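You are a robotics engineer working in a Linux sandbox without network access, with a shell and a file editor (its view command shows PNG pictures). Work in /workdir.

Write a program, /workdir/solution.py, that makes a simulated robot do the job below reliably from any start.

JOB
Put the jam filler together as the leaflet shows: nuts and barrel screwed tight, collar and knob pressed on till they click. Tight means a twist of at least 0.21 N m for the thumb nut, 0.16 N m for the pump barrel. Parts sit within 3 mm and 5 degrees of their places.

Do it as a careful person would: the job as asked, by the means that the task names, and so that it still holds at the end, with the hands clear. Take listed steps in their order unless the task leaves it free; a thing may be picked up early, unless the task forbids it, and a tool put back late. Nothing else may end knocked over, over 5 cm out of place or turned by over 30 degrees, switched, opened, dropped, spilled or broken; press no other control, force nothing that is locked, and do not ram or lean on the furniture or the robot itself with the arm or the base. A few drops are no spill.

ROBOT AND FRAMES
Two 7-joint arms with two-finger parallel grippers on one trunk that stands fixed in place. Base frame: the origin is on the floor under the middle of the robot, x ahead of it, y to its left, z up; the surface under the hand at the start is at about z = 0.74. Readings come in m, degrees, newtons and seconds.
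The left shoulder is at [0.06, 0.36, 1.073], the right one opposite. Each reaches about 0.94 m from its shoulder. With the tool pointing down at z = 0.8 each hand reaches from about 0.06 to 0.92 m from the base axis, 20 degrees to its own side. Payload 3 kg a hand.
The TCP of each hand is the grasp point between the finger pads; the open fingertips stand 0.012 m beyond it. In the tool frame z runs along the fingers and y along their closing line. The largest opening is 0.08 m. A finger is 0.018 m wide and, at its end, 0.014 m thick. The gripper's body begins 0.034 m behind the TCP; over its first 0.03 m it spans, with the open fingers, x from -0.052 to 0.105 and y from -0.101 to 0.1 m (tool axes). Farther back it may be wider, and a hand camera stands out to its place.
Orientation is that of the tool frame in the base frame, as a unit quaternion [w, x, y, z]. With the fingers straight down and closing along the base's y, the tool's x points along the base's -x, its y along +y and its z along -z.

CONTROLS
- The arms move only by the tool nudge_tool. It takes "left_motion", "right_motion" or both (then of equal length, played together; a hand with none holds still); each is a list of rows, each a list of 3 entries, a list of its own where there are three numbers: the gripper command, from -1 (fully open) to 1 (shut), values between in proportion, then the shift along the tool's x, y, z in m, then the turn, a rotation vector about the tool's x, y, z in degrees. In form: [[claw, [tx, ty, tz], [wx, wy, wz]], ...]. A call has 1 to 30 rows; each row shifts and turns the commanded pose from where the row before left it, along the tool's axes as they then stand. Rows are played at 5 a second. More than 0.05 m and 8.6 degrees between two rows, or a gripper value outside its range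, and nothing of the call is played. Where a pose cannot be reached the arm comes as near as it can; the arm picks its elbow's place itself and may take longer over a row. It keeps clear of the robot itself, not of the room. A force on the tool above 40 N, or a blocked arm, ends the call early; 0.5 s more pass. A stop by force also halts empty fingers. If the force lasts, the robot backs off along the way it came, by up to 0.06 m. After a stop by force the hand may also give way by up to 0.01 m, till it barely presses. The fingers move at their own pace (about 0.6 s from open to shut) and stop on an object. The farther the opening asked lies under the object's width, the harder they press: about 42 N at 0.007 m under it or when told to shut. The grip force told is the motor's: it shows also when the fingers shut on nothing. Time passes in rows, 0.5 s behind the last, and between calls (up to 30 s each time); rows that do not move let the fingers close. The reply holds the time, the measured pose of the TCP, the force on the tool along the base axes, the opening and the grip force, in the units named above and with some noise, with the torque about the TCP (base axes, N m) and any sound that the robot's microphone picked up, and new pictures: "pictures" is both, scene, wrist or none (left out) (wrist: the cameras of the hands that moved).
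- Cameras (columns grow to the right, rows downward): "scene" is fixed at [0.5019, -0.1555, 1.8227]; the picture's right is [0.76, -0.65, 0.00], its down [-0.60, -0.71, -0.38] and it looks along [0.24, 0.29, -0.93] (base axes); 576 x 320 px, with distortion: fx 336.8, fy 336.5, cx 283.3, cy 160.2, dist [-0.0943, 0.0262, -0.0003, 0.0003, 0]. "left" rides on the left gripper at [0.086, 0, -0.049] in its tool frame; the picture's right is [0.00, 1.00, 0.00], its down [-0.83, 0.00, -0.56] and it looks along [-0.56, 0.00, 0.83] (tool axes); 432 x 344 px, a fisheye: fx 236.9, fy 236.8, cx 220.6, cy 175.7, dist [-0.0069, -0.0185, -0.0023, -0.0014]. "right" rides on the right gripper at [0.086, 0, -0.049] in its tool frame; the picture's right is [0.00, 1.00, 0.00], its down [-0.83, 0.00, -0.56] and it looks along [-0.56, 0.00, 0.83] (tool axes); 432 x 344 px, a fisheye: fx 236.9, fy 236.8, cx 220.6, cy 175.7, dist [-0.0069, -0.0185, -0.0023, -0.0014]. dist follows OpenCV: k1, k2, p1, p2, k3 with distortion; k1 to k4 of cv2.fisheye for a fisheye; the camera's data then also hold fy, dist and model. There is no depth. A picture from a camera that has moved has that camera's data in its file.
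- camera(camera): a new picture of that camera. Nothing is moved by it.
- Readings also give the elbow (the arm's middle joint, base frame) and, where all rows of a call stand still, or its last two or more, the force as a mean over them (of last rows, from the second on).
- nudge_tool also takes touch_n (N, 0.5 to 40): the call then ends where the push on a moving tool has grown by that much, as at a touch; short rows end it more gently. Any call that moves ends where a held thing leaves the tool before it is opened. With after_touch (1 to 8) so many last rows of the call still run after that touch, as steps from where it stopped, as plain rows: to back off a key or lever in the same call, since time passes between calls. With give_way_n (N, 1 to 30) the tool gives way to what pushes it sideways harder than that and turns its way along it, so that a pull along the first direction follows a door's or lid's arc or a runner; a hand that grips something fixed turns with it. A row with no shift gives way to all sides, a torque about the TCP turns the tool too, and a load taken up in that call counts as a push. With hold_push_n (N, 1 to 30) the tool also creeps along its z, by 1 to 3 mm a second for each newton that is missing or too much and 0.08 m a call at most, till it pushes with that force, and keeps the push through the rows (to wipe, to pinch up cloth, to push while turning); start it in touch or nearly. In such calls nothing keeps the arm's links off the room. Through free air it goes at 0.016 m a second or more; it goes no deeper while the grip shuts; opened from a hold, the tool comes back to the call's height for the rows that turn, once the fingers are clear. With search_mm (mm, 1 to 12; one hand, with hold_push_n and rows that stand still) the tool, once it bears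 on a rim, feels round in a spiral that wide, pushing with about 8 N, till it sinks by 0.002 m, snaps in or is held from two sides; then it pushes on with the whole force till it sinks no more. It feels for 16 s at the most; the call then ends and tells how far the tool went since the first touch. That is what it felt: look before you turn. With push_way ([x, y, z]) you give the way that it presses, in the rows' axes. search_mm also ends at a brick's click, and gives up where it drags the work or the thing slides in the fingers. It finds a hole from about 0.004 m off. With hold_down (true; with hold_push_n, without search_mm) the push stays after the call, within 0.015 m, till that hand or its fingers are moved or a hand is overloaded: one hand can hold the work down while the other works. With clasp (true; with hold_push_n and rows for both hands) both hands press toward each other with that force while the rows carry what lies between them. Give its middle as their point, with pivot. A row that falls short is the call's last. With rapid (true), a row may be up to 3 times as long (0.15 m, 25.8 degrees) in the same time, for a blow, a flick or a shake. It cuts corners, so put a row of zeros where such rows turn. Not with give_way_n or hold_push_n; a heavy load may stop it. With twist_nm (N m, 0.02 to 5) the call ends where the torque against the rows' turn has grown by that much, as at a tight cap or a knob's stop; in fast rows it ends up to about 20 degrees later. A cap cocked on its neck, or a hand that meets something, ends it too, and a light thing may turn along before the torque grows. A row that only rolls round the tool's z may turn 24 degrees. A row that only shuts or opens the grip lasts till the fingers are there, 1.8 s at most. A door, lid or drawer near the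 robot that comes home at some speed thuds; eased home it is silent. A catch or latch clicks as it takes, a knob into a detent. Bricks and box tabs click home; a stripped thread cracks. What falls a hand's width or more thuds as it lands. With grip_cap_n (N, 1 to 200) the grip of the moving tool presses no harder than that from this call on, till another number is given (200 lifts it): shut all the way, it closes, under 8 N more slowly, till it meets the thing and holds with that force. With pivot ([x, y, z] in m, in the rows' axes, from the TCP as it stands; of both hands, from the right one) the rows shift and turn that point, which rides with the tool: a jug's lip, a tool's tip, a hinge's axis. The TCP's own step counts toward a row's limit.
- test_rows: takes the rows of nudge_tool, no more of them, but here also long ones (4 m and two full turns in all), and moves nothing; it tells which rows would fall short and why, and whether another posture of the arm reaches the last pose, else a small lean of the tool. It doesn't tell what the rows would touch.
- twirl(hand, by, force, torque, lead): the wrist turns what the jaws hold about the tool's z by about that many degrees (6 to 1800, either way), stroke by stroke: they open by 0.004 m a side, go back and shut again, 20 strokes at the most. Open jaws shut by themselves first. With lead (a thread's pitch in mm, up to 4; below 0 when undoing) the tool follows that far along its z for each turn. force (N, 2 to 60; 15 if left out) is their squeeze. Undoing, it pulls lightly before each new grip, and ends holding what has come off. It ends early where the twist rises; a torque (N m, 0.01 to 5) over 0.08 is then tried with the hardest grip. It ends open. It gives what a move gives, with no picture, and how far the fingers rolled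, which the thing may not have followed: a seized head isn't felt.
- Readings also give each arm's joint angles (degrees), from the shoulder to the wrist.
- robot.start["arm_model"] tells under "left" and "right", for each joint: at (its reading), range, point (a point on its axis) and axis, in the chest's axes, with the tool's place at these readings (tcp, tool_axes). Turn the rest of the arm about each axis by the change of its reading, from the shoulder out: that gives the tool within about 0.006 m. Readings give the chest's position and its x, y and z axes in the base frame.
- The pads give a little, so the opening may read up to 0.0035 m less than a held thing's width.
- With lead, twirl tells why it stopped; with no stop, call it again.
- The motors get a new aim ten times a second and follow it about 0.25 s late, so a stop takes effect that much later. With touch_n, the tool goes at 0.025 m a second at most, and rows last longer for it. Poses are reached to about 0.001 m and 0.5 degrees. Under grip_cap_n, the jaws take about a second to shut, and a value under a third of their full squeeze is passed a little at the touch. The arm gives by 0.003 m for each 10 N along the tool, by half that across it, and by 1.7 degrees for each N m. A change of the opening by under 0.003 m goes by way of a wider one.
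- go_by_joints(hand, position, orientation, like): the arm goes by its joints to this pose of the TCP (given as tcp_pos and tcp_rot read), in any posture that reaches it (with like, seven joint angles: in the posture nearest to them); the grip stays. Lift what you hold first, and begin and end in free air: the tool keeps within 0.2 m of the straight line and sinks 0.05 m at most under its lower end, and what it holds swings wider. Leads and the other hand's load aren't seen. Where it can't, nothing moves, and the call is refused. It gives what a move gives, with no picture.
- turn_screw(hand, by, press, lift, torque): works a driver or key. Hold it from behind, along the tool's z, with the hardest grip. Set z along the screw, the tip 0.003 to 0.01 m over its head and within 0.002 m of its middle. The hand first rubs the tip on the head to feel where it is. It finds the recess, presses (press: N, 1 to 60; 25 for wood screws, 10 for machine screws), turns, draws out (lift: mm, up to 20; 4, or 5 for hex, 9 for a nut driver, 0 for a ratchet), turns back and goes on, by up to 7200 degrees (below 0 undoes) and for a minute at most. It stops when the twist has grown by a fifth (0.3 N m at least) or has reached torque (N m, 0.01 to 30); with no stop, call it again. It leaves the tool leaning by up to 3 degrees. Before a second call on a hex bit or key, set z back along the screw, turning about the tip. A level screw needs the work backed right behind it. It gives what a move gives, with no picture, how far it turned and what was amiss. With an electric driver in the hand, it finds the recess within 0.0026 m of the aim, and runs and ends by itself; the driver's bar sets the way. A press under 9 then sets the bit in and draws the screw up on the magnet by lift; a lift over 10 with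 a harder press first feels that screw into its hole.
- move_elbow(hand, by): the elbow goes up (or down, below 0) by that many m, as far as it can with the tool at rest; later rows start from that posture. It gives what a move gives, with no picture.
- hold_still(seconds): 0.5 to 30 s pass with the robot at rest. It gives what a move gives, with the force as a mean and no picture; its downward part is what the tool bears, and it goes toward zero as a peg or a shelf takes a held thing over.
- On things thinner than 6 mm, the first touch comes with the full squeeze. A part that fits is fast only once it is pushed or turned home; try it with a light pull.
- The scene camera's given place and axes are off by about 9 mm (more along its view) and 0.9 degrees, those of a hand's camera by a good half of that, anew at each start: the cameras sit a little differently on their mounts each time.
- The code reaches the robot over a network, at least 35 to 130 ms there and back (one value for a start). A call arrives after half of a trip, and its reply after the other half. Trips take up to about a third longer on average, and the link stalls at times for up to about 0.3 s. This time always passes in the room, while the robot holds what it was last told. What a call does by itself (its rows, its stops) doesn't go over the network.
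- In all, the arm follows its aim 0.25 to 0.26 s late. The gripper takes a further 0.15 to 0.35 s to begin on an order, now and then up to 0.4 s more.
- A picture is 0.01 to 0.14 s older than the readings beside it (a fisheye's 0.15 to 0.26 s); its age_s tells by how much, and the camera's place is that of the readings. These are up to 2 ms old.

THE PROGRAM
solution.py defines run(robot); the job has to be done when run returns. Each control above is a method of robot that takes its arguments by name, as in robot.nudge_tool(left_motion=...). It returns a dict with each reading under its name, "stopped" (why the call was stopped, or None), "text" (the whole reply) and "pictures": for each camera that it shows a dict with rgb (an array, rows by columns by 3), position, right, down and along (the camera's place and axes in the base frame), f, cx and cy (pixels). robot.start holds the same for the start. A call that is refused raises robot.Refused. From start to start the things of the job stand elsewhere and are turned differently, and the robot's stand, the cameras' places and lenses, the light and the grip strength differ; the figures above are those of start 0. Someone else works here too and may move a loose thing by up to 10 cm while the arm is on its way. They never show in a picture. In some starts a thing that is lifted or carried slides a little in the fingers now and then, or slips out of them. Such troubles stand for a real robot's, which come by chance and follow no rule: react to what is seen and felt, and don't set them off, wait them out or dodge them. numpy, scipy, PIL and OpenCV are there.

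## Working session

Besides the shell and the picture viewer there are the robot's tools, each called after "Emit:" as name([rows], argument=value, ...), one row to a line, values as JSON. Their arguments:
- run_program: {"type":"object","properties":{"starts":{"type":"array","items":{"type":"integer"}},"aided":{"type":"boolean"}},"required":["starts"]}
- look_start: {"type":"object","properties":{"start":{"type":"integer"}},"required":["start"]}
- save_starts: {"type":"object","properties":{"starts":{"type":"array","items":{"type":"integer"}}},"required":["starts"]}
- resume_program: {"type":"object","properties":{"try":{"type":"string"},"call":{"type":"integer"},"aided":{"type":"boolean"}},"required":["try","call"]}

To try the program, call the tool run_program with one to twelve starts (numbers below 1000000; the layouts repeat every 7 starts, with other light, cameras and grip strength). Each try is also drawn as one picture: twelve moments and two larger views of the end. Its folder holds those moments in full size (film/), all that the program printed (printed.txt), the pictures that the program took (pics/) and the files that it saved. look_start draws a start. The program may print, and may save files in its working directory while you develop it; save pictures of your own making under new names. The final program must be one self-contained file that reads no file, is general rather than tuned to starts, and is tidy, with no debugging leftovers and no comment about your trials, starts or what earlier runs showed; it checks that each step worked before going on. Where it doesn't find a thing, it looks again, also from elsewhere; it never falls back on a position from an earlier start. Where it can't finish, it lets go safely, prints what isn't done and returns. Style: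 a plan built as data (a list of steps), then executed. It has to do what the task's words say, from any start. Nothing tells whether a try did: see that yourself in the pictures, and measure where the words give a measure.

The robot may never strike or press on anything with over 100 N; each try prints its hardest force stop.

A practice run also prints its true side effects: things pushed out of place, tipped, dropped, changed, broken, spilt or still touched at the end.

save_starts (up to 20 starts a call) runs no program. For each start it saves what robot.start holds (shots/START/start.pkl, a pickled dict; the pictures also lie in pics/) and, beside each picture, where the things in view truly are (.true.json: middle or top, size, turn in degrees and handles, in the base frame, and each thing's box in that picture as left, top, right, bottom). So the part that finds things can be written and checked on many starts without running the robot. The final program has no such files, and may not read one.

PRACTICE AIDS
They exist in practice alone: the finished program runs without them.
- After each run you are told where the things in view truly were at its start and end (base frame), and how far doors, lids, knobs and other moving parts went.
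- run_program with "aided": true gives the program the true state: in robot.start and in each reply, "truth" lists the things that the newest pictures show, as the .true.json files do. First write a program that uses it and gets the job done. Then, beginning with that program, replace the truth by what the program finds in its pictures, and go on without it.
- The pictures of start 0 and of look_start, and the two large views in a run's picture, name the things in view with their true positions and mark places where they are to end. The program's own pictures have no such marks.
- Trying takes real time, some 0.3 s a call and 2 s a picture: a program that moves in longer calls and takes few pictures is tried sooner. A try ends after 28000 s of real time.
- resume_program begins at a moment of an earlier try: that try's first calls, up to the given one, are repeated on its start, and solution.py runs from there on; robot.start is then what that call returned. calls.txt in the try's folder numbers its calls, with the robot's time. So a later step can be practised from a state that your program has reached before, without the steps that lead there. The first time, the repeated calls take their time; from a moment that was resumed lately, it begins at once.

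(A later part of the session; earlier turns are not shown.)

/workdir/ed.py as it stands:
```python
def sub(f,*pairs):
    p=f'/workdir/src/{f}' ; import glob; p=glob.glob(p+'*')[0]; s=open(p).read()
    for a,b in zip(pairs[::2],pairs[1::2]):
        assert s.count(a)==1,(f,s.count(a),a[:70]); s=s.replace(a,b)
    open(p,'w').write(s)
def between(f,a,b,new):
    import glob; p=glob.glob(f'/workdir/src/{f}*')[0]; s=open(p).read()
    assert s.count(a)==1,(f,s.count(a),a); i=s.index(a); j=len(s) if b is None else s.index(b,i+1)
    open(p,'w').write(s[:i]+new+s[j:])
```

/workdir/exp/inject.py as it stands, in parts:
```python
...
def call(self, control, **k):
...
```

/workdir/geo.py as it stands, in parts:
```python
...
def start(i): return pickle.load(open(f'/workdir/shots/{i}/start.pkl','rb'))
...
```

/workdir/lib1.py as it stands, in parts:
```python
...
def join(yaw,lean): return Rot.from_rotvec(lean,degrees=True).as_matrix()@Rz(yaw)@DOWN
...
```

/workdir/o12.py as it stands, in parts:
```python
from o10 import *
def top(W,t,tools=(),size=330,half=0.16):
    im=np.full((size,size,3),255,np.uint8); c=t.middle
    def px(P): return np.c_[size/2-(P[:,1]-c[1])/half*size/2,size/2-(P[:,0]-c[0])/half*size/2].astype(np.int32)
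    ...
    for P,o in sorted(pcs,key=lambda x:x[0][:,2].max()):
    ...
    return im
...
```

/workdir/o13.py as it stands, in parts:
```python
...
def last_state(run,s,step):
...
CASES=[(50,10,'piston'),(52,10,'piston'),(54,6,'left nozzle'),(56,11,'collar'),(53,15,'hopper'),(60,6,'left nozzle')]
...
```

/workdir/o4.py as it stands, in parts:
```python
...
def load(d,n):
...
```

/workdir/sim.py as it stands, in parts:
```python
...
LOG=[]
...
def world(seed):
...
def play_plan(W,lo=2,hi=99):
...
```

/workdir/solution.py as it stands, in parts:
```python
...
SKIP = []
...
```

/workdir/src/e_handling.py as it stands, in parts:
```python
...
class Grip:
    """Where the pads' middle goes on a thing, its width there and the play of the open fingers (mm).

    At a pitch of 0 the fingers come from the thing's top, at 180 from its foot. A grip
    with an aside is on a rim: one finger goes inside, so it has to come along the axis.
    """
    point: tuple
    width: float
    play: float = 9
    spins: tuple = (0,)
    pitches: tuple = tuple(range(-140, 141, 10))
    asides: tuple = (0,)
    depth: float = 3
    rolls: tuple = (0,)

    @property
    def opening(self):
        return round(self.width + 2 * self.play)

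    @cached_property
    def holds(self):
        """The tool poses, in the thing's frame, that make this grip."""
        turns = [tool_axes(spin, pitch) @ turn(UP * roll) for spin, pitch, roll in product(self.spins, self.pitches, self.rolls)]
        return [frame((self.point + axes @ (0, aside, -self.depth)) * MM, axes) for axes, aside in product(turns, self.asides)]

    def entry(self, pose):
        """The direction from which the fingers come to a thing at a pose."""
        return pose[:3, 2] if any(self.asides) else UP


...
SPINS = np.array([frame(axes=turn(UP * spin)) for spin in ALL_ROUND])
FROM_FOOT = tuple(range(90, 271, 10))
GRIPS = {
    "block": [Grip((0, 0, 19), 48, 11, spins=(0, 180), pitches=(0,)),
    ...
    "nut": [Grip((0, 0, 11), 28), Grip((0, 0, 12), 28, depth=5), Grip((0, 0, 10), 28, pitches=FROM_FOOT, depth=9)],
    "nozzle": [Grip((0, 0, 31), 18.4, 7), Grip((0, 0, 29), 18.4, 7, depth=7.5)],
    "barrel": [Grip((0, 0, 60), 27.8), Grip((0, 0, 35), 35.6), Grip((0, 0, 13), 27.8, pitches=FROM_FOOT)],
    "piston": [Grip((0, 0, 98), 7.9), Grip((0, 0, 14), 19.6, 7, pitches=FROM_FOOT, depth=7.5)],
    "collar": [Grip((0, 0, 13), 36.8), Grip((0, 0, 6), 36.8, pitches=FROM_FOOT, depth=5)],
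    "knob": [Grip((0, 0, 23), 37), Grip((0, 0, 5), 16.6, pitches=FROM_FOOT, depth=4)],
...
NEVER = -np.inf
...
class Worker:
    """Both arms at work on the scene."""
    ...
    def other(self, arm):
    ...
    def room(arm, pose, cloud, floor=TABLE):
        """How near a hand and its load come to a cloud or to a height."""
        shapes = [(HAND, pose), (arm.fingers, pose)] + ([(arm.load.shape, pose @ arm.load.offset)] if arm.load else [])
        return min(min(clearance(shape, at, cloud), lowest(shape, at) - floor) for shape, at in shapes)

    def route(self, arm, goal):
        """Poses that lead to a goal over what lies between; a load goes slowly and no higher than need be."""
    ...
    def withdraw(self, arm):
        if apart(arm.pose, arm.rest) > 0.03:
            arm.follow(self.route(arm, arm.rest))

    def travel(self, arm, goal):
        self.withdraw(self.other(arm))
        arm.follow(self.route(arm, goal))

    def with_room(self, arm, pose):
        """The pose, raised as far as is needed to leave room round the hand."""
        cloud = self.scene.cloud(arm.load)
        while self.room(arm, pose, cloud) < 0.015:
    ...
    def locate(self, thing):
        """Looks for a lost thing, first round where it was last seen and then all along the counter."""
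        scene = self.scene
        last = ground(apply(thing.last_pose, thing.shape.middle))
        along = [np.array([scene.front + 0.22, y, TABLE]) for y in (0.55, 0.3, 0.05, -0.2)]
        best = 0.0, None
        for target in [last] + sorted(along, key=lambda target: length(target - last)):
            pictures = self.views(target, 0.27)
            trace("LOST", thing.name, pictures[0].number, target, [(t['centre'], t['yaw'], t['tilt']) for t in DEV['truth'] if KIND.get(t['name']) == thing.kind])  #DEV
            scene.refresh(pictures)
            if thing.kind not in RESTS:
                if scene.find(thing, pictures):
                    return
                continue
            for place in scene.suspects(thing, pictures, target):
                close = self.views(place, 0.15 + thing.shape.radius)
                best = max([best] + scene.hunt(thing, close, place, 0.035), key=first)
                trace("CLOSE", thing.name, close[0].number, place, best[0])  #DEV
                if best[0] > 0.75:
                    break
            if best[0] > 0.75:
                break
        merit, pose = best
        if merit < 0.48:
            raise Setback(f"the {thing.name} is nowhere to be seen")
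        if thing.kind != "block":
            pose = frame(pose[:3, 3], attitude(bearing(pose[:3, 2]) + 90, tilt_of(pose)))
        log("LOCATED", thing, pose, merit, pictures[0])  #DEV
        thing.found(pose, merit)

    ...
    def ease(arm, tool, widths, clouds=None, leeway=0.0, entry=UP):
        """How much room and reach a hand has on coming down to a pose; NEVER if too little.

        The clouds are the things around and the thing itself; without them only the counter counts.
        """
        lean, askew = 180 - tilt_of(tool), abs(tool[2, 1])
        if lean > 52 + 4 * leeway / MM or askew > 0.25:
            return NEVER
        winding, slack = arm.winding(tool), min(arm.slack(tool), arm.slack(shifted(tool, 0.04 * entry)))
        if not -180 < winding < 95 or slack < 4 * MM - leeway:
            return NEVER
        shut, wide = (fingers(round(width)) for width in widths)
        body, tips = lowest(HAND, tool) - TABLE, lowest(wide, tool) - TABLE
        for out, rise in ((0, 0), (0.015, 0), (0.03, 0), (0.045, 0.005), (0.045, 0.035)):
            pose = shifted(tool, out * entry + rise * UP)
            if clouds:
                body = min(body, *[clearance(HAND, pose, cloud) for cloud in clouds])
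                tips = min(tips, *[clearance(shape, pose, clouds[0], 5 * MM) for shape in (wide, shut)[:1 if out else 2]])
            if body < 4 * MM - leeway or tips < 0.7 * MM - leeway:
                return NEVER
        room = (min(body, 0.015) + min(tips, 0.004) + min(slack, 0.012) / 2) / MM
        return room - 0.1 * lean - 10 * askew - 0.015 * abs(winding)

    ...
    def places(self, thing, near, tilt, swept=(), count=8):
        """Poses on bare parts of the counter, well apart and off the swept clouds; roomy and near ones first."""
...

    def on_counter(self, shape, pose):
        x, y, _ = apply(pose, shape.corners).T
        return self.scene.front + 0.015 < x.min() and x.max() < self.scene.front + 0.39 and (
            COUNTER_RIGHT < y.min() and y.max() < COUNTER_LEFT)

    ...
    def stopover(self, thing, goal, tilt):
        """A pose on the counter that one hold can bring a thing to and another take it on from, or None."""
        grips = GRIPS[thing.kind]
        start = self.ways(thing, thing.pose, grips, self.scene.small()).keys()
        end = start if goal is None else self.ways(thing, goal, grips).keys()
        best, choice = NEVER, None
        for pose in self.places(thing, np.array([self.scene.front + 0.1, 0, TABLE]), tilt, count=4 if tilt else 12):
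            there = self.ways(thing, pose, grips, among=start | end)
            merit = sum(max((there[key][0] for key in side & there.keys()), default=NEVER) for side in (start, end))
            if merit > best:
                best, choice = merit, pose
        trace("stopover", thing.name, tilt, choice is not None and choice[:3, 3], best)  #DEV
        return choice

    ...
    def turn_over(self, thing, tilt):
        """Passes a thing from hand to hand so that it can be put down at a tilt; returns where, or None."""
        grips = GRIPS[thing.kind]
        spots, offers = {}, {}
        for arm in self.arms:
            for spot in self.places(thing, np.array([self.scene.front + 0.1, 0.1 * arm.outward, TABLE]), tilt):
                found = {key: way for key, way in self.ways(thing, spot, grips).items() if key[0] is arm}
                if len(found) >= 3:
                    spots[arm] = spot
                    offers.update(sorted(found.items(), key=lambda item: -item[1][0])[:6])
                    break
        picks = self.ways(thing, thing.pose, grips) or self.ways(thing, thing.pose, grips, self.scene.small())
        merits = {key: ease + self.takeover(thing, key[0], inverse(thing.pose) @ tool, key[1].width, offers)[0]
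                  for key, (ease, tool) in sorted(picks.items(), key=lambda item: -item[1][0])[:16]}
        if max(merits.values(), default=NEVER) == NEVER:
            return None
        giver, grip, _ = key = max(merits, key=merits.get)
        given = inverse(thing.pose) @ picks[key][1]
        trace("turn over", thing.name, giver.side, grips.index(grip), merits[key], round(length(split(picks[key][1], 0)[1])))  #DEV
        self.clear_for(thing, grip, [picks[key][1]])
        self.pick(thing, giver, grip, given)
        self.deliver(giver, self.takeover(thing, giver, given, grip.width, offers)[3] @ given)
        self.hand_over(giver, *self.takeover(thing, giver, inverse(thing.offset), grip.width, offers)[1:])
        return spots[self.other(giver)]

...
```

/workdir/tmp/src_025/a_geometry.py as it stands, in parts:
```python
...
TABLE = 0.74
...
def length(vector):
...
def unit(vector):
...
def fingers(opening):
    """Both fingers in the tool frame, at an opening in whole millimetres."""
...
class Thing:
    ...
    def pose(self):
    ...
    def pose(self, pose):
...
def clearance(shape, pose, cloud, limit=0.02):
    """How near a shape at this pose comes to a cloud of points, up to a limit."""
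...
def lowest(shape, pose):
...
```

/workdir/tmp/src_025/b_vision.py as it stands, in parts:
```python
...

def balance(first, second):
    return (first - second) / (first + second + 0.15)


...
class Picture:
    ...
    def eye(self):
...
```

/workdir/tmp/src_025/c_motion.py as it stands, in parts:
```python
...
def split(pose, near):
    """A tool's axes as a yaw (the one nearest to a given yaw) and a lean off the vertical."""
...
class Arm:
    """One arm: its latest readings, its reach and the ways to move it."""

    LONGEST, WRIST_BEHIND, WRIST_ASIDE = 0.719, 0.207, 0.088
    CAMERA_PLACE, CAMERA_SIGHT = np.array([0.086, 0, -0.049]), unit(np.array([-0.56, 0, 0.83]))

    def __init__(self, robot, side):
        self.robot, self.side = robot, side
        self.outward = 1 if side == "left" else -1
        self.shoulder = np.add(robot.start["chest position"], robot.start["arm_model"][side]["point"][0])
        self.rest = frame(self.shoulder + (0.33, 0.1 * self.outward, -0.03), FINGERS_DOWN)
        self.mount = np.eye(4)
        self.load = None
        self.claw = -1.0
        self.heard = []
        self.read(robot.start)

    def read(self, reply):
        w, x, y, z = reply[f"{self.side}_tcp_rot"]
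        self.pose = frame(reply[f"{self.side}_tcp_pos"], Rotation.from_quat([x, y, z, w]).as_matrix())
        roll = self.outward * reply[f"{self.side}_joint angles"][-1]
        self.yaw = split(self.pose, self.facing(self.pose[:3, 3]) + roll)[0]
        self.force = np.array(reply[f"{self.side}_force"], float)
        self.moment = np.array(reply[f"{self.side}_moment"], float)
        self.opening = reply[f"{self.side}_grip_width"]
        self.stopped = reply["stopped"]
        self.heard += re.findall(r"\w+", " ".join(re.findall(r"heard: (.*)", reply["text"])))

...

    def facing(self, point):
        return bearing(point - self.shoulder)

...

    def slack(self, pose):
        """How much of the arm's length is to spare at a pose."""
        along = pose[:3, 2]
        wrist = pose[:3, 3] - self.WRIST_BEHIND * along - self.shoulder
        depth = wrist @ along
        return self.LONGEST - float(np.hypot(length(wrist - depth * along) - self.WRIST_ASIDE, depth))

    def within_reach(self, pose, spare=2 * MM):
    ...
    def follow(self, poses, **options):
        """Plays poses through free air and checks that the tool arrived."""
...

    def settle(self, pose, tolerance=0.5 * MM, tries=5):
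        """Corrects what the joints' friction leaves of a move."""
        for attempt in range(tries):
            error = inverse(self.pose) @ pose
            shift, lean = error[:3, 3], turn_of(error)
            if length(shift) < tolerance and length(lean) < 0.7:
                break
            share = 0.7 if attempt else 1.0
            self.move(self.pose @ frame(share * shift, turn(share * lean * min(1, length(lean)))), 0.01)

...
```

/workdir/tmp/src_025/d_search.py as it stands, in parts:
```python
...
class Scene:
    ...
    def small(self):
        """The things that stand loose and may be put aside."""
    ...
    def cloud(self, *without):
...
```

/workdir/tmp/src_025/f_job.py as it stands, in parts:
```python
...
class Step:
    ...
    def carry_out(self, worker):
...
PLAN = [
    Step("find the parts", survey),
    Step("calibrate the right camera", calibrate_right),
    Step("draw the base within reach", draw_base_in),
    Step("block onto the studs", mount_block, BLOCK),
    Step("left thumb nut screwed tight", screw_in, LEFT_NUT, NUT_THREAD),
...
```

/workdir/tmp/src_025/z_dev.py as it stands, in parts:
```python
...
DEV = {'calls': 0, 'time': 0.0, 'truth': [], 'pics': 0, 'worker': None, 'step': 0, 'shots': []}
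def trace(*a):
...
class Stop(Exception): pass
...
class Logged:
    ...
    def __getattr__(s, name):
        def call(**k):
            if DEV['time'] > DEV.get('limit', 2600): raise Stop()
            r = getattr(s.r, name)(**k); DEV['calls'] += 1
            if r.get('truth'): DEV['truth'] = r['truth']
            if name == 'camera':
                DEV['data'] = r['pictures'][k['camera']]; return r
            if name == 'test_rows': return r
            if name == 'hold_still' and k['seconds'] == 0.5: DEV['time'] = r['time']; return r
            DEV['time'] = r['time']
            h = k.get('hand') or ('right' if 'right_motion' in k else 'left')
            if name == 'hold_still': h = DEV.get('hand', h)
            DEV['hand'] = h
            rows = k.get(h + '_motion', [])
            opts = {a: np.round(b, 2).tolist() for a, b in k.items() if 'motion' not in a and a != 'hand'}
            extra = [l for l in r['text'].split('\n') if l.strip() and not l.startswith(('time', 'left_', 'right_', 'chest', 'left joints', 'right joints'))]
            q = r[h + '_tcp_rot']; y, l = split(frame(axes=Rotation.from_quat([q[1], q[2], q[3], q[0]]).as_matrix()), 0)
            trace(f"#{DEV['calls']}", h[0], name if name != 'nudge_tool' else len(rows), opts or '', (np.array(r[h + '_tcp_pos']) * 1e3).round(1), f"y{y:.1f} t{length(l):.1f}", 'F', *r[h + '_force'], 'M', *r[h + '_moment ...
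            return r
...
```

```bash
cd /workdir; python3 - <<'E'
from ed import *
sub('c_','''        self.mount = np.eye(4)
        self.load = None
''','''        self.posture = list(robot.start[f"{side}_joint angles"])
        self.mount = np.eye(4)
        self.load = None
''','''        roll = self.outward * reply[f"{self.side}_joint angles"][-1]
        self.yaw = split(self.pose, self.facing(self.pose[:3, 3]) + roll)[0]
''','''        self.joints = reply[f"{self.side}_joint angles"]
        self.yaw = split(self.pose, self.facing(self.pose[:3, 3]) + self.outward * self.joints[-1])[0]
''','''    def facing(self, point):
''','''    @property
    def contorted(self):
        """Whether the shoulder has swung round into a posture that leaves it little travel."""
        return abs(self.joints[0]) > 110

    def facing(self, point):
''','''    def slack(self, pose):
        """How much of the arm's length is to spare at a pose."""
        along = pose[:3, 2]
        wrist = pose[:3, 3] - self.WRIST_BEHIND * along - self.shoulder
        depth = wrist @ along
        return self.LONGEST - float(np.hypot(length(wrist - depth * along) - self.WRIST_ASIDE, depth))
''','''    def wrist(self, pose):
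        """Where the forearm ends when the tool is at a pose."""
        along = pose[:3, 2]
        behind = pose[:3, 3] - self.WRIST_BEHIND * along
        aside = self.shoulder - behind - ((self.shoulder - behind) @ along) * along
        return behind + self.WRIST_ASIDE / length(aside) * aside

    def slack(self, pose):
        """How much of the arm's length is to spare at a pose."""
        return self.LONGEST - length(self.wrist(pose) - self.shoulder)

    def forearm_room(self, pose, cloud):
        """How near the forearm would come to a cloud if the arm were stretched."""
        wrist = self.wrist(pose)
        back, near = unit(self.shoulder - wrist), cloud[cloud[:, 2] > wrist[2] - 0.08] - wrist
        off = near - np.outer(np.maximum(near @ back, 0), back)
        return float(np.linalg.norm(off, axis=1).min(initial=0.1)) - self.FOREARM_RADIUS
''','''LONGEST, WRIST_BEHIND, WRIST_ASIDE = 0.719, 0.207, 0.088''','''LONGEST, WRIST_BEHIND, WRIST_ASIDE, FOREARM_RADIUS = 0.719, 0.207, 0.088, 0.048''',
'''    def settle(self, pose,''','''    def straighten(self):
        """Takes up the posture of the start again, with the tool ending where it is."""
        x, y, z, w = Rotation.from_matrix(self.pose[:3, :3]).as_quat().tolist()
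        self.call("go_by_joints", hand=self.side, position=self.pose[:3, 3].tolist(), orientation=[w, x, y, z],
                  like=self.posture)

    def settle(self, pose,''')
sub('e_','''        """How near a hand and its load come to a cloud or to a height."""''','''        """How near a hand, its forearm and its load come to a cloud or to a height."""''',
'''        return min(min(clearance(shape, at, cloud), lowest(shape, at) - floor) for shape, at in shapes)
''','''        return min(arm.forearm_room(pose, cloud),
                   *[min(clearance(shape, at, cloud), lowest(shape, at) - floor) for shape, at in shapes])
''','''            arm.follow(self.route(arm, arm.rest))

    def travel(self, arm, goal):
        self.withdraw(self.other(arm))
''','''            arm.follow(self.route(arm, arm.rest))
        if arm.contorted:
            arm.straighten()

    def travel(self, arm, goal):
        self.withdraw(self.other(arm))
        if arm.contorted:
            self.withdraw(arm)
''','''        shut, wide = (fingers(round(width)) for width in widths)
''','''        if clouds and arm.forearm_room(tool, clouds[0]) < -leeway:
            return NEVER
        shut, wide = (fingers(round(width)) for width in widths)
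''','''        along = [np.array([scene.front + 0.22, y, TABLE]) for y in (0.55, 0.3, 0.05, -0.2)]
''','''        along = [np.array([scene.front + x, y, TABLE]) for x, y in product((0.09, 0.28), (0.62, 0.38, 0.14, -0.08, -0.3))]
''','''    "nozzle": [Grip((0, 0, 31), 18.4, 7), Grip((0, 0, 29), 18.4, 7, depth=7.5)],
''','''    "nozzle": [Grip((0, 0, 31), 18.4, 7), Grip((0, 0, 29), 18.4, 7, depth=7.5),
               Grip((0, 0, 6), 11.6, 5, pitches=FROM_FOOT, depth=7.5)],
''','''    "piston": [Grip((0, 0, 98), 7.9), Grip((0, 0, 14), 19.6, 7, pitches=FROM_FOOT, depth=7.5)],
''','''    "piston": [Grip((0, 0, 98), 7.9), Grip((0, 0, 14), 19.6, 7, pitches=FROM_FOOT, depth=7.5),
               *[Grip((0, 0, z), 7.9, 6, pitches=(-130, -120, -110, -100, -90, 90, 100, 110, 120, 130), depth=9)
                 for z in (50, 75, 100)]],
''')
sub('z_',"""r[h + '_grasp_force'], *extra)""","""r[h + '_grasp_force'], 'J', *[round(j) for j in r[h + '_joint angles']], *extra)""")
sub('b_','def balance(first, second):\n    return (first - second) / (first + second + 0.15)','def balance(more, less):\n    return (more - less) / (more + less + 0.15)')
E
cat > o15.py <<'E'
from o13 import *
for s,step,n in CASES:
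    W=last_state(25,s,step); t=W.scene[n]; LOG.clear(); t0=time.time()
    print(s,n,lst(W,t,t.pose,W.scene.small()))
    try: PLAN[step].carry_out(W); r='ok'
    except Setback as e: r=str(e)
    print('   ',r,round(time.time()-t0),'; '.join(l for l in LOG if not l.startswith('felt'))[:700])
E
python3 o15.py; python3 -c "
import ast; s=ast.literal_eval(open('/workdir/runs/025_start59/state_14.txt').read()); print(s['calls'], s['step'])"; tail -3 runs/025_start59/calls.txt; cat build.py
```

```text
50 piston []
    no hand can get at the piston 9 stopover piston 0 False -inf; stopover piston 94 False -inf; stopover piston 0 False -inf; stopover piston 94 False -inf
52 piston []
    no hand can get at the piston 7 stopover piston 0 False -inf; stopover piston 94 False -inf; stopover piston 0 False -inf; stopover piston 94 False -inf
54 left nozzle [('l', 2, 90, 17), ('l', 2, 270, 18)]
    no hand can get at the left nozzle 3 stopover left nozzle 94 False -inf; stopover left nozzle 94 False -inf
56 collar []
    no hand can get at the collar 14 stopover collar 0 False -inf; stopover collar 90 False -inf; stopover collar 0 False -inf; stopover collar 90 False -inf
53 hopper []
    no hand can take the hopper to its place 57 stopover hopper 0 False -inf; stopover hopper 63 False -inf; stopover hopper 0 False -inf; stopover hopper 63 False -inf; shove hopper left [-0.0433  0.025   0.    ] 30; stopover hopper 0 False -inf; stopover hopper 63 False -inf; stopover hopper 0 False -inf; stopover hopper 63 False -inf; shove hopper right [-0.0483 -0.0129  0.    ] 15; stopover hopper 0 False -inf; stopover hopper 63 False -inf; stopover hopper 0 False -inf; stopover hopper 63 False -inf; shove hopper right [-0.025  -0.0433  0.    ] 15
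60 left nozzle []
    no hand can take the left nozzle to its place 16 stopover left nozzle 94 False -inf; stopover left nozzle 94 False -inf; shove left nozzle right [-0.0354 -0.0354  0.    ] 30; stopover left nozzle 94 False -inf; stopover left nozzle 94 False -inf; shove left nozzle right [0.05 0.   0.  ] 0; stopover left nozzle 94 False -inf; stopover left nozzle 94 False -inf; shove left nozzle right [-0.05  0.    0.  ] 0
677 14
679 1657.6 s hold_still
680 1658.7 s nudge_tool
681 1659.7 s nudge_tool
"""build.py final | dev [--state file] [--last n] [--exp file]"""
import sys,glob,argparse
a=argparse.ArgumentParser(); a.add_argument('mode'); a.add_argument('--state'); a.add_argument('--last',type=int,default=99); a.add_argument('--exp'); a.add_argument('--skip',default=''); a=a.parse_args()
src=''.join(open(f).read() for f in sorted(glob.glob('/workdir/src/[a-y]_*.py')))
if a.mode=='final':
    src='\n'.join(l for l in src.split('\n') if not l.rstrip().endswith('#DEV'))
else:
    src+=open('/workdir/src/z_dev.py').read()
    st=open(a.state).read() if a.state else 'None'
    src+=f"\nSTATE = {st}\nLAST = {a.last}\nSKIP = [{a.skip}]\n"
    if a.state: print('resume at call',eval(st)['calls'])
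    if a.exp: src+=open(a.exp).read()
compile(src,'solution.py','exec'); open('/workdir/solution.py','w').write(src)
```

```bash
cd /workdir; python3 - <<'E'
from ed import *
sub('e_','''               *[Grip((0, 0, z), 7.9, 6, pitches=(-130, -120, -110, -100, -90, 90, 100, 110, 120, 130), depth=9)
                 for z in (50, 75, 100)]],
''','''               *[Grip((0, 0, z), 7.9, 6, pitches=SIDEWAYS, depth=9) for z in (50, 75, 103)]],
''','''Grip((0, 0, 6), 11.6, 5, pitches=FROM_FOOT, depth=7.5)],''','''Grip((0, 0, 6), 11.6, 5, pitches=SIDEWAYS, depth=7.5)],''',
'''FROM_FOOT = tuple(range(90, 271, 10))
''','''FROM_FOOT, SIDEWAYS = tuple(range(90, 271, 10)), tuple(range(50, 131, 10))
''','''        for pose in self.places(thing, np.array([self.scene.front + 0.1, 0, TABLE]), tilt, count=4 if tilt else 12):
''','''        for pose in self.places(thing, self.near_front(0), tilt, count=4 if tilt else 12) + self.places(
                thing, self.near_front(0.4), tilt, count=1 if tilt else 3):
''','''self.places(thing, np.array([self.scene.front + 0.1, 0.1 * arm.outward, TABLE]), tilt)''','''self.places(thing, self.near_front(0.1 * arm.outward), tilt)''',
'''    def on_counter(self, shape, pose):''','''    def near_front(self, y):
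        return np.array([self.scene.front + 0.1, y, TABLE])

    def on_counter(self, shape, pose):''')
E
sed -i 's/for s,step,n in CASES:/for s,step,n in CASES[:3]:/' o15.py; python3 o15.py; (python3 sim.py 0 3 v > tmp/s1.txt &  python3 sim.py 4 6 v > tmp/s2.txt; wait); cat tmp/s1.txt tmp/s2.txt
```

```text
50 piston []
    no hand can get at the piston 11 stopover piston 0 False -inf; stopover piston 94 False -inf; stopover piston 0 False -inf; stopover piston 94 False -inf
52 piston []
    no hand can get at the piston 10 stopover piston 0 False -inf; stopover piston 94 False -inf; stopover piston 0 False -inf; stopover piston 94 False -inf
54 left nozzle [('l', 2, 90, 17)]
    ok 5 stopover left nozzle 94 [0.7735 0.4264 0.7518] 49.0; choose left nozzle left 2 41.1 -142 4; choose left nozzle left 1 45.9 -5 4
0 True 34 aside collar [0.611 0.09  0.74 ] [ 0.595 -0.03   0.74 ]; collar right 0 49.9 -7 0; aside right nut [0.647 0.26  0.74 ] [0.605 0.34  0.74 ]; right nut left 0 45.9 -5 0; base left 0 47.6 -81 0; base left 0 48.9 -39 0; base left 0 48.3 -56 0; block left 0 47.2 -21 10; aside lid [0.679 0.439 0.74 ] [0.6199 0.5399 0.74  ]; lid left 0 49.9 4 0; block left 0 42.0 -112 0; left nut left 0 47.7 16 0; left nut left 0 50.0 1 0; right nut left 0 47.8 -13 0; right nut left 0 49.9 -3 0; left nozzle right 0 41.6 21 10; right nozzle right 0 42.6 16 20; barrel right 0 45.7 -15 20; aside hopper [ 0.8492 -0.2303  0.746 ] [ 0.618 -0.252  0.74 ]; hopper right 0 49.8 5 0; barrel left 0 49.8 -5 0; piston right 0 45.9 4 20; collar left 0 39.8 6 0; knob left 0 49.4 -4 0; cage left 0 43.7 2 10; ball right 0 37.1 84 30; aside hopper [ 0.618 -0.252  0.74 ] [ 0.618 -0.182  0.74 ]; hopper right 0 49.9 1 0; hopper left 0 49.9 3 0; lid left 0 47.9 -3 10
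1 True 25 aside right nut [0.7   0.338 0.74 ] [0.725 0.35  0.74 ]; right nut left 0 45.4 -13 0; base left 0 45.3 -69 10; base left 0 48.0 -69 0; block left 0 47.9 -24 0; block left 0 41.9 -116 0; aside cage [0.775 0.49  0.74 ] [0.775 0.59  0.74 ]; cage left 0 49.9 1 0; left nut left 1 47.5 1 10; left nut left 0 49.9 -3 0; right nut left 0 47.1 16 0; right nut left 0 49.8 -6 0; left nozzle right 0 42.4 21 10; right nozzle right 0 42.1 16 10; barrel right 0 45.7 -15 20; aside hopper [ 0.8416 -0.1938  0.746 ] [ 0.638 -0.322  0.74 ]; hopper right 0 49.9 6 0; barrel left 0 49.8 6 0; piston right 0 45.8 5 20; collar left 0 39.5 -25 0; knob left 0 49.9 3 0; cage left 0 43.8 -3 10; ball right 0 36.2 -80 30; hopper right 0 47.4 -7 10; lid left 0 49.9 4 0
2 True 26 aside right nut [0.658 0.296 0.74 ] [0.605 0.34  0.74 ]; right nut left 0 45.9 6 0; base left 1 43.3 -70 20; base left 0 48.7 -44 0; block left 0 49.9 2 0; block left 0 42.4 -91 0; left nut left 0 47.9 0 0; left nut left 0 49.9 3 0; right nut left 0 47.6 -28 0; right nut left 0 50.0 -1 0; left nozzle right 0 46.5 25 10; right nozzle right 0 41.3 20 10; barrel right 0 43.8 -12 30; aside hopper [ 0.8628 -0.1967  0.746 ] [ 0.628 -0.212  0.74 ]; hopper right 0 49.3 40 0; barrel left 0 49.9 -3 0; piston right 0 43.8 8 30; collar left 0 38.5 -36 0; knob left 0 48.9 -68 0; cage left 0 43.6 6 10; ball right 0 34.5 -121 20; hopper left 0 49.5 -27 0; lid left 0 49.9 1 0
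3 True 25 base left 0 47.5 -86 0; base left 0 48.6 -47 0; aside left nut [0.827 0.455 0.74 ] [0.735 0.36  0.74 ]; left nut left 0 45.2 -22 0; aside right nut [0.823 0.393 0.74 ] [0.785 0.29  0.74 ]; right nut left 0 45.8 -2 0; block left 0 46.4 -12 10; block left 0 42.1 -104 0; left nut left 0 47.8 15 0; left nut left 0 50.0 1 0; right nut left 0 46.2 -114 0; right nut left 0 49.9 -3 0; left nozzle right 0 36.6 27 10; right nozzle right 0 42.5 23 20; barrel right 0 45.8 -9 20; aside hopper [ 0.8428 -0.1647  0.746 ] [ 0.838 -0.322  0.74 ]; hopper right 0 49.6 27 0; barrel left 0 49.8 -6 0; piston right 0 43.9 -5 30; collar left 0 39.8 -4 0; knob left 0 49.9 -1 0; cage left 0 43.2 36 10; ball right 0 36.6 91 30; hopper right 0 46.6 -1 10; lid left 0 49.9 -5 0
4 True 25 base left 0 43.1 -75 20; base left 0 47.8 -73 0; block left 0 49.8 -8 0; block left 0 42.1 -101 0; left nut left 0 47.9 2 0; left nut left 0 49.8 -5 0; right nut left 0 46.9 -28 0; right nut right 0 47.0 5 0; left nozzle right 0 46.5 18 10; right nozzle right 0 42.5 13 20; barrel right 0 43.7 -18 20; aside hopper [ 0.8756 -0.2318  0.746 ] [ 0.638 -0.232  0.74 ]; hopper right 0 49.2 -52 0; barrel left 0 49.9 4 0; piston right 0 43.9 1 30; collar left 0 39.5 -1 0; knob left 0 49.2 -50 0; cage left 0 43.8 -1 10; ball right 0 32.2 81 30; hopper left 0 48.9 -58 0; lid left 0 50.0 -2 0
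5 True 24 aside collar [0.648 0.027 0.74 ] [ 0.675 -0.03   0.74 ]; collar left 0 49.9 -2 0; aside right nut [0.691 0.272 0.74 ] [0.755 0.34  0.74 ]; right nut left 0 45.9 -7 0; base left 1 44.1 -65 20; base left 0 48.9 -39 0; base left 0 48.3 -56 0; aside left nut [0.804 0.485 0.74 ] [0.725 0.5   0.74 ]; left nut left 0 45.6 5 0; block left 0 35.9 -3 20; block left 0 42.3 -95 0; left nut left 0 47.7 18 0; left nut left 0 50.0 1 0; right nut left 0 47.9 2 0; right nut left 0 49.9 -3 0; left nozzle right 0 38.5 44 20; right nozzle right 0 43.8 41 10; barrel right 0 43.9 7 30; aside hopper [ 0.8469 -0.2159  0.746 ] [ 0.698 -0.322  0.74 ]; hopper right 0 49.8 14 0; barrel left 0 49.8 -5 0; piston right 0 39.2 -5 50; collar left 0 36.9 2 10; knob left 0 49.9 0 0; cage left 0 43.7 -2 10; ball right 0 36.9 -99 30; hopper right 0 47.3 -1 10; lid left 0 49.9 3 0
6 True 25 base left 0 45.3 -68 10; base left 0 47.9 -72 0; aside left nut [0.783 0.364 0.74 ] [0.745 0.34  0.74 ]; left nut left 0 46.0 0 0; block left 0 49.9 -3 0; block left 0 42.2 -96 0; aside right nut [0.781 0.441 0.74 ] [0.695 0.55  0.74 ]; right nut left 0 42.6 -6 0; left nut left 0 47.9 2 0; left nut left 0 49.9 -5 0; right nut left 0 47.9 -2 0; right nut left 0 49.8 -7 0; left nozzle right 0 29.7 -133 30; right nozzle right 0 43.6 44 10; barrel right 0 43.8 -5 30; aside hopper [ 0.8489 -0.2375  0.746 ] [ 0.678 -0.322  0.74 ]; hopper right 0 49.8 -6 0; barrel left 0 49.9 4 0; piston right 0 36.8 -2 50; collar left 0 39.6 -20 0; knob left 0 49.9 1 0; cage left 0 43.7 6 10; ball right 0 36.3 -95 30; hopper right 0 47.4 -7 10; lid left 0 49.9 -6 0
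```

```bash
cd /workdir; cat > sim3.py <<'E'
from sim import *
Arm.FOREARM_RADIUS=-1
for seed in range(int(sys.argv[1]),int(sys.argv[2])+1):
    LOG.clear(); t0=time.time(); W=world(seed); ok=play_plan(W)
    print(seed,ok,0,'; '.join(l.replace('choose ','') for l in LOG if not l.startswith(('felt','tow'))),flush=True)
E
(python3 sim3.py 0 3 > tmp/s3.txt &  python3 sim3.py 4 6 > tmp/s4.txt; wait); diff <(cat tmp/s1.txt tmp/s2.txt | cut -d' ' -f4- | tr ';' '\n') <(cat tmp/s3.txt tmp/s4.txt| cut -d' ' -f4- | tr ';' '\n'); python3 build.py dev --state runs/025_start59/state_14.txt --last 14
```

```text
resume at call 677
```

Emit:
resume_program(try="025_start59", call=677, aided=true)

```text
start 59: the program ran to its end; ended at 1920 s after 142 calls; force stops 3, the hardest at 54 N; side effects: none; picture: runs/026_start59/film.png
truly, at the start (base frame, m): filler base middle [0.787, 0.187, 0.784], turned -109.0 degrees; pump block middle [0.915, 0.453, 0.756], turned -98.0 degrees; jam nozzle middle [0.758, -0.008, 0.762], turned -91.0 degrees; jam nozzle middle [0.757, -0.078, 0.762], turned -91.0 degrees; valve cage middle [0.799, 0.534, 0.758], turned -86.0 degrees; valve ball middle [0.748, -0.168, 0.759], turned -91.0 degrees; jam hopper middle [0.843, -0.164, 0.796], turned -91.0 degrees; hopper lid middle [0.665, 0.46, 0.757], turned -116.0 degrees; piston middle [0.861, -0.005, 0.802], turned -91.0 degrees; thumb nut middle [0.823, 0.393, 0.747], turned -109.0 degrees; thumb nut middle [0.827, 0.455, 0.747], turned -76.0 degrees; pump barrel middle [0.86, -0.07, 0.783], turned -91.0 degrees; barrel collar middle [0.588, -0.003, 0.748], turned -99.0 degrees; pump knob middle [0.619, -0.108, 0.755], turned -101.0 degrees; draining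 board middle [0.804, -0.094, 0.752], turned -91.0 degrees
truly, at the end (base frame, m): filler base middle [0.701, 0.2, 0.784], turned -75.0 degrees; pump block middle [0.627, 0.386, 0.78], turned -59.0 degrees; jam nozzle middle [0.758, -0.008, 0.762], turned -91.0 degrees; jam nozzle middle [0.757, -0.078, 0.762], turned -91.0 degrees; valve cage middle [0.799, 0.534, 0.758], turned -86.0 degrees; valve ball middle [0.716, 0.242, 0.761], turned -153.0 degrees; jam hopper middle [0.625, -0.323, 0.79], turned -108.0 degrees; hopper lid middle [0.81, 0.42, 0.757], turned -124.0 degrees; piston middle [0.861, -0.004, 0.802], turned -91.0 degrees; thumb nut middle [0.704, 0.286, 0.826], turned 74.0 degrees; thumb nut middle [0.722, 0.379, 0.747], turned -43.0 degrees; pump barrel middle [0.86, -0.069, 0.783], turned -91.0 degrees; barrel collar middle [0.588, -0.003, 0.748], turned -99.0 degrees; pump knob middle [0.619, -0.108, 0.755], turned -101.0 degrees; draining board middle [0.805, -0.094, 0.752], turned -91.0 degrees; jam filler leaflet middle [1.094, 0.285, 0.873], turned -94.0 degrees
valve ball into the cage: the right hand did not arrive (out of reach)
valve ball into the cage: the base is not where it was
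valve ball into the cage: the base is not where it was
stop
step 14 time 1920.3 pics 32 real 390
```

```bash
cd /workdir; V=1 W=250 ./lg 026 59 | head -30; V=1 ./lg 026 59 | grep -o ' [lr] .* J [-0-9 ]*' | sed 's/\[.*J//' | awk '{print}' | head -70 | tail -45
```

```text
 0.0 ===== 14 valve ball into the cage
1658.9 MARK 14 call 678
1662.7 #679 l 6 [ 391. 459. 1044.9] y-0.1 t0.3 F -0.2 -0.4 0.8 M 0.02 -0.02 -0.01 w 38.9 0.1 J -12 -35 -4 156 -3 59 -14 stops so far: 3, the hardest at 54 N
1669.3 #680 r 30 [ 438.1 -384.1 982.5] y3.7 t2.9 F -0.1 0.2 -0.5 M 0.02 0.03 0.03 w 0.0 18.9 J 74 -82 -71 151 -71 89 43 stops so far: 3, the hardest at 54 N
1671.2 #681 r 6 [ 388.4 -459.1 1045.2] y-0.1 t0.4 F -0.6 -0.1 -0.6 M -0.02 0.01 0.02 w 0.0 18.7 J 59 -82 -59 150 -59 97 34 stops so far: 3, the hardest at 54 N
1677.9 #682 r 30 [598. 15.9 900.7] y26.7 t13.5 F 0.5 -1.0 -0.5 M -0.02 -0.02 0.01 w 0.0 19.2 J 149 -77 -96 108 -88 70 51 stops so far: 3, the hardest at 54 N
1679.7 #683 r 14 [634.2 97.7 899.6] y31.4 t16.2 F -0.4 0.9 -0.4 M 0.0 -0.01 -0.01 w 0.0 18.8 J 164 -88 -91 90 -98 76 44 right hand out of reach, approached as far as the arm can: row 6 (row 6: joint 1 at its end (1 is at the shoulder); short by 0.018
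1680.7 #684 r 10 [636.5 96.6 900.9] y30.9 t16.0 F -0.4 -1.0 0.5 M -0.01 0.0 -0.04 w 0.0 18.7 J 164 -88 -91 90 -98 76 44 right hand out of reach, approached as far as the arm can: row 2 (row 2: joint 1 at its end (1 is at the shoulder); short by 0.017
1680.7 SETBACK the right hand did not arrive (out of reach)
1680.7 ===== 14 valve ball into the cage
1681.8 MARK 14 call 685
1684.0 DROPPED ball [0.6377 0.0976 0.8934]
1685.6 #688 r 1 [636.4 96.6 900.8] y30.9 t16.0 F 0.1 -0.3 0.8 M -0.02 0.02 0.01 w 12.2 0.0 J 164 -88 -91 90 -98 76 44 stops so far: 3, the hardest at 54 N
1687.2 #689 r 4 [637.1 96.2 940.6] y30.9 t16.0 F -0.9 0.0 -0.6 M 0.0 0.01 -0.01 w 12.2 0.0 J 164 -82 -91 90 -92 76 44 stops so far: 3, the hardest at 54 N
1692.4 #690 r 19 [ 391.1 -460.6 1038.7] y-0.2 t0.3 F 0.1 0.4 -0.4 M -0.01 0.03 0.0 w 12.2 0.0 J 59 -82 -60 150 -60 97 34 stops so far: 3, the hardest at 54 N
1695.8 #691 l 13 [577.3 123.3 915.3] y-24.5 t0.2 F -0.8 0.4 -0.3 M 0.01 0.01 -0.02 w 38.9 0.1 J 9 16 15 123 -6 42 4 stops so far: 3, the hardest at 54 N
1700.5 #694 l 14 [613.6 179.9 905.9] y-104.3 t14.6 F 0.6 0.0 -0.2 M -0.03 0.0 -0.03 w 38.9 0.1 J -9 17 26 131 -14 20 -77 stops so far: 3, the hardest at 54 N
1706.4 #697 l 20 [544.5 78.3 900.1] y35.6 t15.0 F -0.2 -0.2 0.6 M 0.0 -0.01 0.01 w 38.9 0.0 J 32 13 -2 136 -5 17 70 stops so far: 3, the hardest at 54 N
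1707.5 LOST ball 0 [0.6377 0.0976 0.74 ] [([0.748, -0.168, 0.759], -91.0, 0)]
1707.5 confirm base q 0.38 pic 0 [699.5 201.6 740. ] yaw -72.1 d [13.5 15.4 0. ] err [-1.5 1.6 1.8] tyaw -75.0 ttilt 0
1707.5 confirm base q 0.23 pic 1 [689.4 201.7 740. ] yaw -66.2 d [ 3.5 15.5 0. ] err [-11.6 1.7 1.8] tyaw -75.0 ttilt 0
1707.5 confirm base q 0.73 pic 2 [703.1 200.3 740. ] yaw -75.1 d [17.1 14.1 0. ] err [2.1 0.3 1.8] tyaw -75.0 ttilt 0
1707.5 confirm collar q 0.96 pic 0 [587.8 -3.3 740. ] yaw 50.1 d [-0.5 -0.2 0. ] err [-0.2 -0.3 -0. ] tyaw -99.0 ttilt 0
1707.5 confirm collar q 0.97 pic 2 [587.6 -3.1 740. ] yaw 50.3 d [-0.2 0.2 0. ] err [-0.4 -0.1 -0. ] tyaw -99.0 ttilt 0
1707.5 confirm knob q 1.00 pic 2 [ 618.4 -106.3 740. ] yaw 54.8 d [-0.7 2.4 0. ] err [-0.6 1.7 0.4] tyaw -101.0 ttilt 0
1717.7 #700 l 14 [ 389.2 461.8 1040.4] y-0.1 t0.5 F 0.7 -0.3 -0.3 M -0.02 -0.02 -0.02 w 38.9 0.0 J 4 -37 -20 156 -14 60 -6 stops so far: 3, the hardest at 54 N
1722.1 #701 r 15 [ 740. -166.7 842.3] y15.9 t0.3 F 0.8 0.3 0.5 M 0.02 0.01 -0.02 w 12.2 0.0 J 147 -80 -102 83 -79 79 32 stops so far: 3, the hardest at 54 N
1727.2 #704 r 15 [ 387.5 -458.8 1043.9] y0.2 t0.4 F -0.4 0.8 -0.1 M 0.0 0.04 0.0 w 12.2 0.0 J 59 -81 -59 150 -58 97 34 stops so far: 3, the hardest at 54 N
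1731.3 #705 r 17 [ 730.2 -176.1 839.9] y95.7 t15.2 F -0.5 -0.2 -0.1 M -0.02 -0.01 0.01 w 12.2 0.2 J 136 -82 -102 99 -94 66 -39 stops so far: 3, the hardest at 54 N
1737.4 #708 r 17 [ 389.6 -460.7 1042. ] y-0.3 t0.3 F -0.5 -0.3 -0.1 M -0.01 -0.01 -0.01 w 12.2 0.0 J 56 -77 -59 151 -56 93 32 stops so far: 3, the hardest at 54 N
 r 1  27 65 -21 46 20 72 -21 
 r 12 {touch_n: 4}  27 68 -20 48 20 67 -21 
 r 1  26 68 -20 46 20 68 -20 
 r 1  26 69 -20 45 20 69 -20 
 r 1  27 68 -20 46 20 68 -20 
 r 1  27 68 -20 46 20 68 -20 
 r 18  43 21 -34 126 19 38 -19 
 r 3  40 26 -31 124 22 36 -22 
 r 12 {touch_n: 2}  38 28 -29 124 24 33 -23 
 r 1  38 28 -29 124 24 33 -23 
 r 4  40 23 -32 125 20 37 -20 
 r 20  11 53 0 75 21 61 -123 
 r 12 {touch_n: 4}  12 58 0 73 23 58 -125 
 r 1  12 58 0 73 23 58 -124 
 r 1  12 58 0 74 23 58 -124 
 r 1  12 58 0 74 23 58 -124 
 r 26  53 68 -22 44 22 51 -2 
 r 3  52 70 -20 45 22 48 -2 
 r 8  56 53 -24 65 21 66 -9 
 r 14  44 45 -10 81 12 40 -91 
 r 20  75 48 -37 87 37 41 45 
 r 11  56 44 -15 103 35 17 -30 
 r 3  54 47 -12 102 36 14 -32 
 r 12 {touch_n: 2}  53 50 -11 100 36 13 -33 
 r 1  53 50 -11 100 36 13 -33 
 r 4  55 45 -13 103 35 15 -31 
 r 22  22 -43 -37 155 -27 64 6 
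 l 16  27 33 -2 115 2 32 -6 
 l 1  28 32 -2 117 2 31 -5 
 l 12 {touch_n: 4}  27 38 -1 115 2 26 -5 
 l 1  28 39 -1 114 2 27 -5 
 l 1  28 39 -1 114 2 27 -5 
 l 14  18 32 -8 99 6 49 -8 
 l 3  17 35 -8 100 6 46 -8 
 l 7  22 20 -8 116 4 44 -3 
 l 14  2 19 6 125 0 21 -86 
 l 20  44 18 -23 130 14 19 56 
 l 12  22 32 -13 100 9 49 -10 
 l 3  21 34 -12 100 10 46 -11 
 l 1  21 35 -12 100 10 46 -11 
 l 1  21 36 -12 100 10 45 -11 
 l 2 {touch_n: 2}  21 37 -12 99 10 45 -11 
 l 1  21 37 -12 99 10 45 -11 
 l 4  21 33 -13 99 9 49 -10 
 l 4  23 25 -14 105 7 51 -5 
```

```bash
cd /workdir; grep -n -B3 -A2 go_by runs/026_start59/log.txt | cut -c1-260; grep -o ' r .* J [-0-9 ]*' runs/026_start59/log.txt | sed 's/{.*}//; s/ y.*J//' | sed -n '9,22p'
```

```text
 r 15  [ 740.  -166.7  842.3] 147 -80 -102 83 -79 79 32 
 r 15  [ 387.5 -458.8 1043.9] 59 -81 -59 150 -58 97 34 
 r 17  [ 730.2 -176.1  839.9] 136 -82 -102 99 -94 66 -39 
 r 17  [ 389.6 -460.7 1042. ] 56 -77 -59 151 -56 93 32 
 r 16  [ 723.5 -167.9  841.5] 140 -70 -111 100 -84 55 102 
 r 16  [ 390.2 -462.2 1042.6] 56 -76 -59 151 -56 92 31 
 r 18  [702.6  -3.2 858.5] 43 49 -19 78 18 55 -9 
 r 14  [689.6 -15.2 856.4] 32 39 -4 100 5 26 -83 
 r 20  [684.  -13.6 853.9] 57 44 -30 98 37 32 37 
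 r 12  [ 817.9 -124.4  882. ] 27 64 -21 49 20 70 -22 
 r 1  [ 819.6 -125.1  882. ] 27 65 -21 46 20 72 -21 
 r 12  [ 818.9 -125.6  836.5] 27 68 -20 48 20 67 -21 
 r 1  [ 820.8 -124.8  836. ] 26 68 -20 46 20 68 -20 
 r 1  [ 820.9 -124.2  837.9] 26 69 -20 45 20 69 -20 
```

```bash
cd /workdir; python3 - <<'E'
from ed import *
sub('c_','''        """Whether the shoulder has swung round into a posture that leaves it little travel."""
        return abs(self.joints[0]) > 110
''','''        """Whether the upper arm has swung far back, into a posture that leaves the shoulder little travel."""
        return self.joints[1] < -65
''')
E
cat > exp/blockdrop.py <<'E'

import os
_prepare = prepare
T0 = time.time()
def prepare(w, done):
    m = re.search(r'start(\d+)', os.getcwd())
    seed = DEV['seed'] = int(m.group(1))
    DEV['rng'] = np.random.default_rng(seed)
    DEV['limit'] = 1100
    SKIP.extend([4, 5, 6, 7, 8, 10, 11, 12, 13, 14, 15, 16, 17])
    DEV['drop'] = True
    _prepare(w, done)
_begin = begin
def begin(w, number, title):
    DEV['n%d' % number] = DEV.get('n%d' % number, 0) + 1
    if DEV['n%d' % number] > (4 if number == 3 else 2): raise Stop()
    _begin(w, number, title)
    DEV['force board'] = number == 9
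    if number == 9 and DEV['n9'] == 1 and DEV['seed'] % 3 == 0:
        w.withdraw(w.right); keep = w.right.posture
        w.right.posture = [59, -82, -59, 150, -59, 97, 34]; w.right.straighten(); w.right.posture = keep
_ways = Worker.ways
def ways(self, thing, *a, **k):
    if DEV.get('force board') and thing.name == 'piston' and DEV['n9'] == 1: return {}
    return _ways(self, thing, *a, **k)
Worker.ways = ways
_pick = Worker.pick
def pick(self, thing, arm, grip, hold):
    _pick(self, thing, arm, grip, hold)
    if thing.name == 'block' and DEV.pop('drop', False):
        DEV['rows'] = 4 + 3 * (DEV['seed'] % 12)
Worker.pick = pick
_call = Arm.call
def call(self, control, **k):
    key = self.side + '_motion'
    if control == 'nudge_tool' and self.load and DEV.get('rows') is not None and len(k) == 1:
        rows, n = k[key], DEV['rows']
        if n < len(rows):
            DEV['rows'] = None
            wide = float(np.clip(1 - (self.opening + 0.008) / 0.04, -1, 1))
            trace('INJECT', self.load.name, 'row', n, 'of', len(rows))
            _call(self, control, **{key: [[wide if i >= n - 2 else r[0], *r[1:]] for i, r in enumerate(rows)]})
            _call(self, control, **{key: [[wide, [0, 0, 0], [0, 0, 0]]]})
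            return _call(self, control, **{key: [[1, [0, 0, 0], [0, 0, 0]]]})
        DEV['rows'] -= len(rows)
    return _call(self, control, **k)
Arm.call = call
E
V=1 ./lg 024 40 '=====.3' | sed -n '/choose block left 0 4[12]/,/=====/p' | cut -c1-150 | head -40; python3 build.py dev --exp exp/blockdrop.py
```

```text
 378.7 choose block left 0 42.342 -96 0 0
 382.8 #190 l 14 [837.4 449.2 806.1] y-89.8 t0.4 F -0.4 -0.1 -0.2 M -0.01 0.01 -0.02 w 70.2 0.0
 383.9 confirm block q 0.94 pic 46 [838.1 449. 740. ] yaw -89.9 d [-0.1 0.1 0. ] err [ 0.1 1. -0.1] tyaw -90.0 ttilt 0
 387.1 #193 l 12 {touch_n: 4} [838. 448.3 762.8] y-89.8 t0.1 F 0.1 0.1 0.2 M -0.02 0.03 -0.01 w 70.2 0.0
 388.2 confirm block q 0.86 pic 47 [838.2 449.2 740. ] yaw -89.8 d [0.1 0.2 0. ] err [ 0.2 1.1 -0.1] tyaw -90.0 ttilt 0
 389.5 #196 l 1 [838.7 448.9 761.6] y-89.8 t0.1 F -1.1 -0.5 -1.2 M 0.01 -0.03 0.03 w 70.2 0.0
 391.4 #197 l 1 [838.2 449.2 761.6] y-89.8 t0.1 F 0.4 -0.6 -0.1 M 0.29 -0.14 0.01 w 48.0 38.4
 395.3 #198 l 16 [790.3 221.8 782.7] y-63.6 t0.1 F -0.7 -0.1 -3.5 M 0.02 0.01 -0.01 w 48.0 38.2
 397.9 #199 l 10 [699.8 176.7 903.8] y-63.6 t0.1 F 0.3 1.2 -3.3 M -0.02 0.01 0.02 w 48.0 37.6
 400.3 #202 l 3 [699.9 175.7 870. ] y-63.6 t0.2 F -0.7 -0.4 -3.8 M 0.01 0.0 -0.04 w 48.0 37.9
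 401.3 held block q 0.81 pic 49 [700.3 175.3 847.8] yaw -63.7 lean [-0.4 -0.3] d [ 0.4 -0.2 -0.2] err [ 0.1 0.4 -0.4] tyaw -63.0 ttilt 0
 405.0 #205 l 1 [699.9 177.9 863.9] y-63.6 t0.7 F -0.2 -0.9 -3.8 M 0.01 -0.02 0.0 w 48.0 38.2
 405.8 #206 l 1 [700.2 176. 854.4] y-63.6 t0.8 F 0.2 0.9 -2.5 M 0.03 -0.02 -0.02 w 48.0 37.9
 406.5 #207 l 1 [699.9 176.6 853.7] y-63.6 t0.7 F -0.1 0.9 -3.8 M -0.02 0.01 0.02 w 48.0 38.1
 408.2 #208 l 30 {touch_n: 4} [698.1 176.5 850.1] y-63.1 t0.5 F 1.2 2.1 -3.4 M 0.06 0.0 0.14 w 48.0 38.1 TOUCH5
 408.2 felt True [-0.5326 -1.4242 48.7795]
 415.0 #209 l 5 {hp: 8, search_mm: 3} [699.2 177.6 801.5] y-64.0 t1.6 F 0.4 0.4 -2.3 M -0.09 -0.11 0.07 w 48.0 38.0 went: [0.0006, 0.002, -0.0477] SAN
 415.0 searched [-0.2375 0.0147 0.2046]
 416.6 #210 l 1 [699.3 177.7 801.6] y-64.2 t1.6 F 0.2 -0.4 0.3 M 0.03 0.0 0.0 w 59.8 0.1
 418.0 #211 l 4 [699.7 176.4 841. ] y-64.0 t1.6 F 0.8 0.8 -0.4 M 0.02 0.01 -0.04 w 59.8 0.0
 419.0 confirm base q 0.89 pic 50 [677.3 166.6 740. ] yaw -64.0 d [-0.3 1.2 0. ] err [-0.7 1.6 1.8] tyaw -63.0 ttilt 0
 419.0 sound block q 0.97 pic 50 [699.8 177.5 780. ] yaw -64.0 lean [-0.2 -0.2] d [0. 0. 0.5] err [-0.3 0.6 -0.2] tyaw -64.0 ttilt 0
 419.0 TRUE pump block [0.692, 0.173, 0.796] -64.0 0 [0.78, 0.812] 
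 419.0 short [np.float64(0.45)]
 419.0 ===== 4 left thumb nut screwed tight
```

```bash
cd /workdir; sed -i "s/DEV\['rows'\] = 4 + 3 \* (DEV\['seed'\] % 12)/DEV['rows'] = int(5 + 2.1 * (DEV['seed'] % 12))/" exp/blockdrop.py; python3 build.py dev --exp exp/blockdrop.py; rm -rf tmp/src_027; cp -r src tmp/src_027
```

```text
(no output)
```

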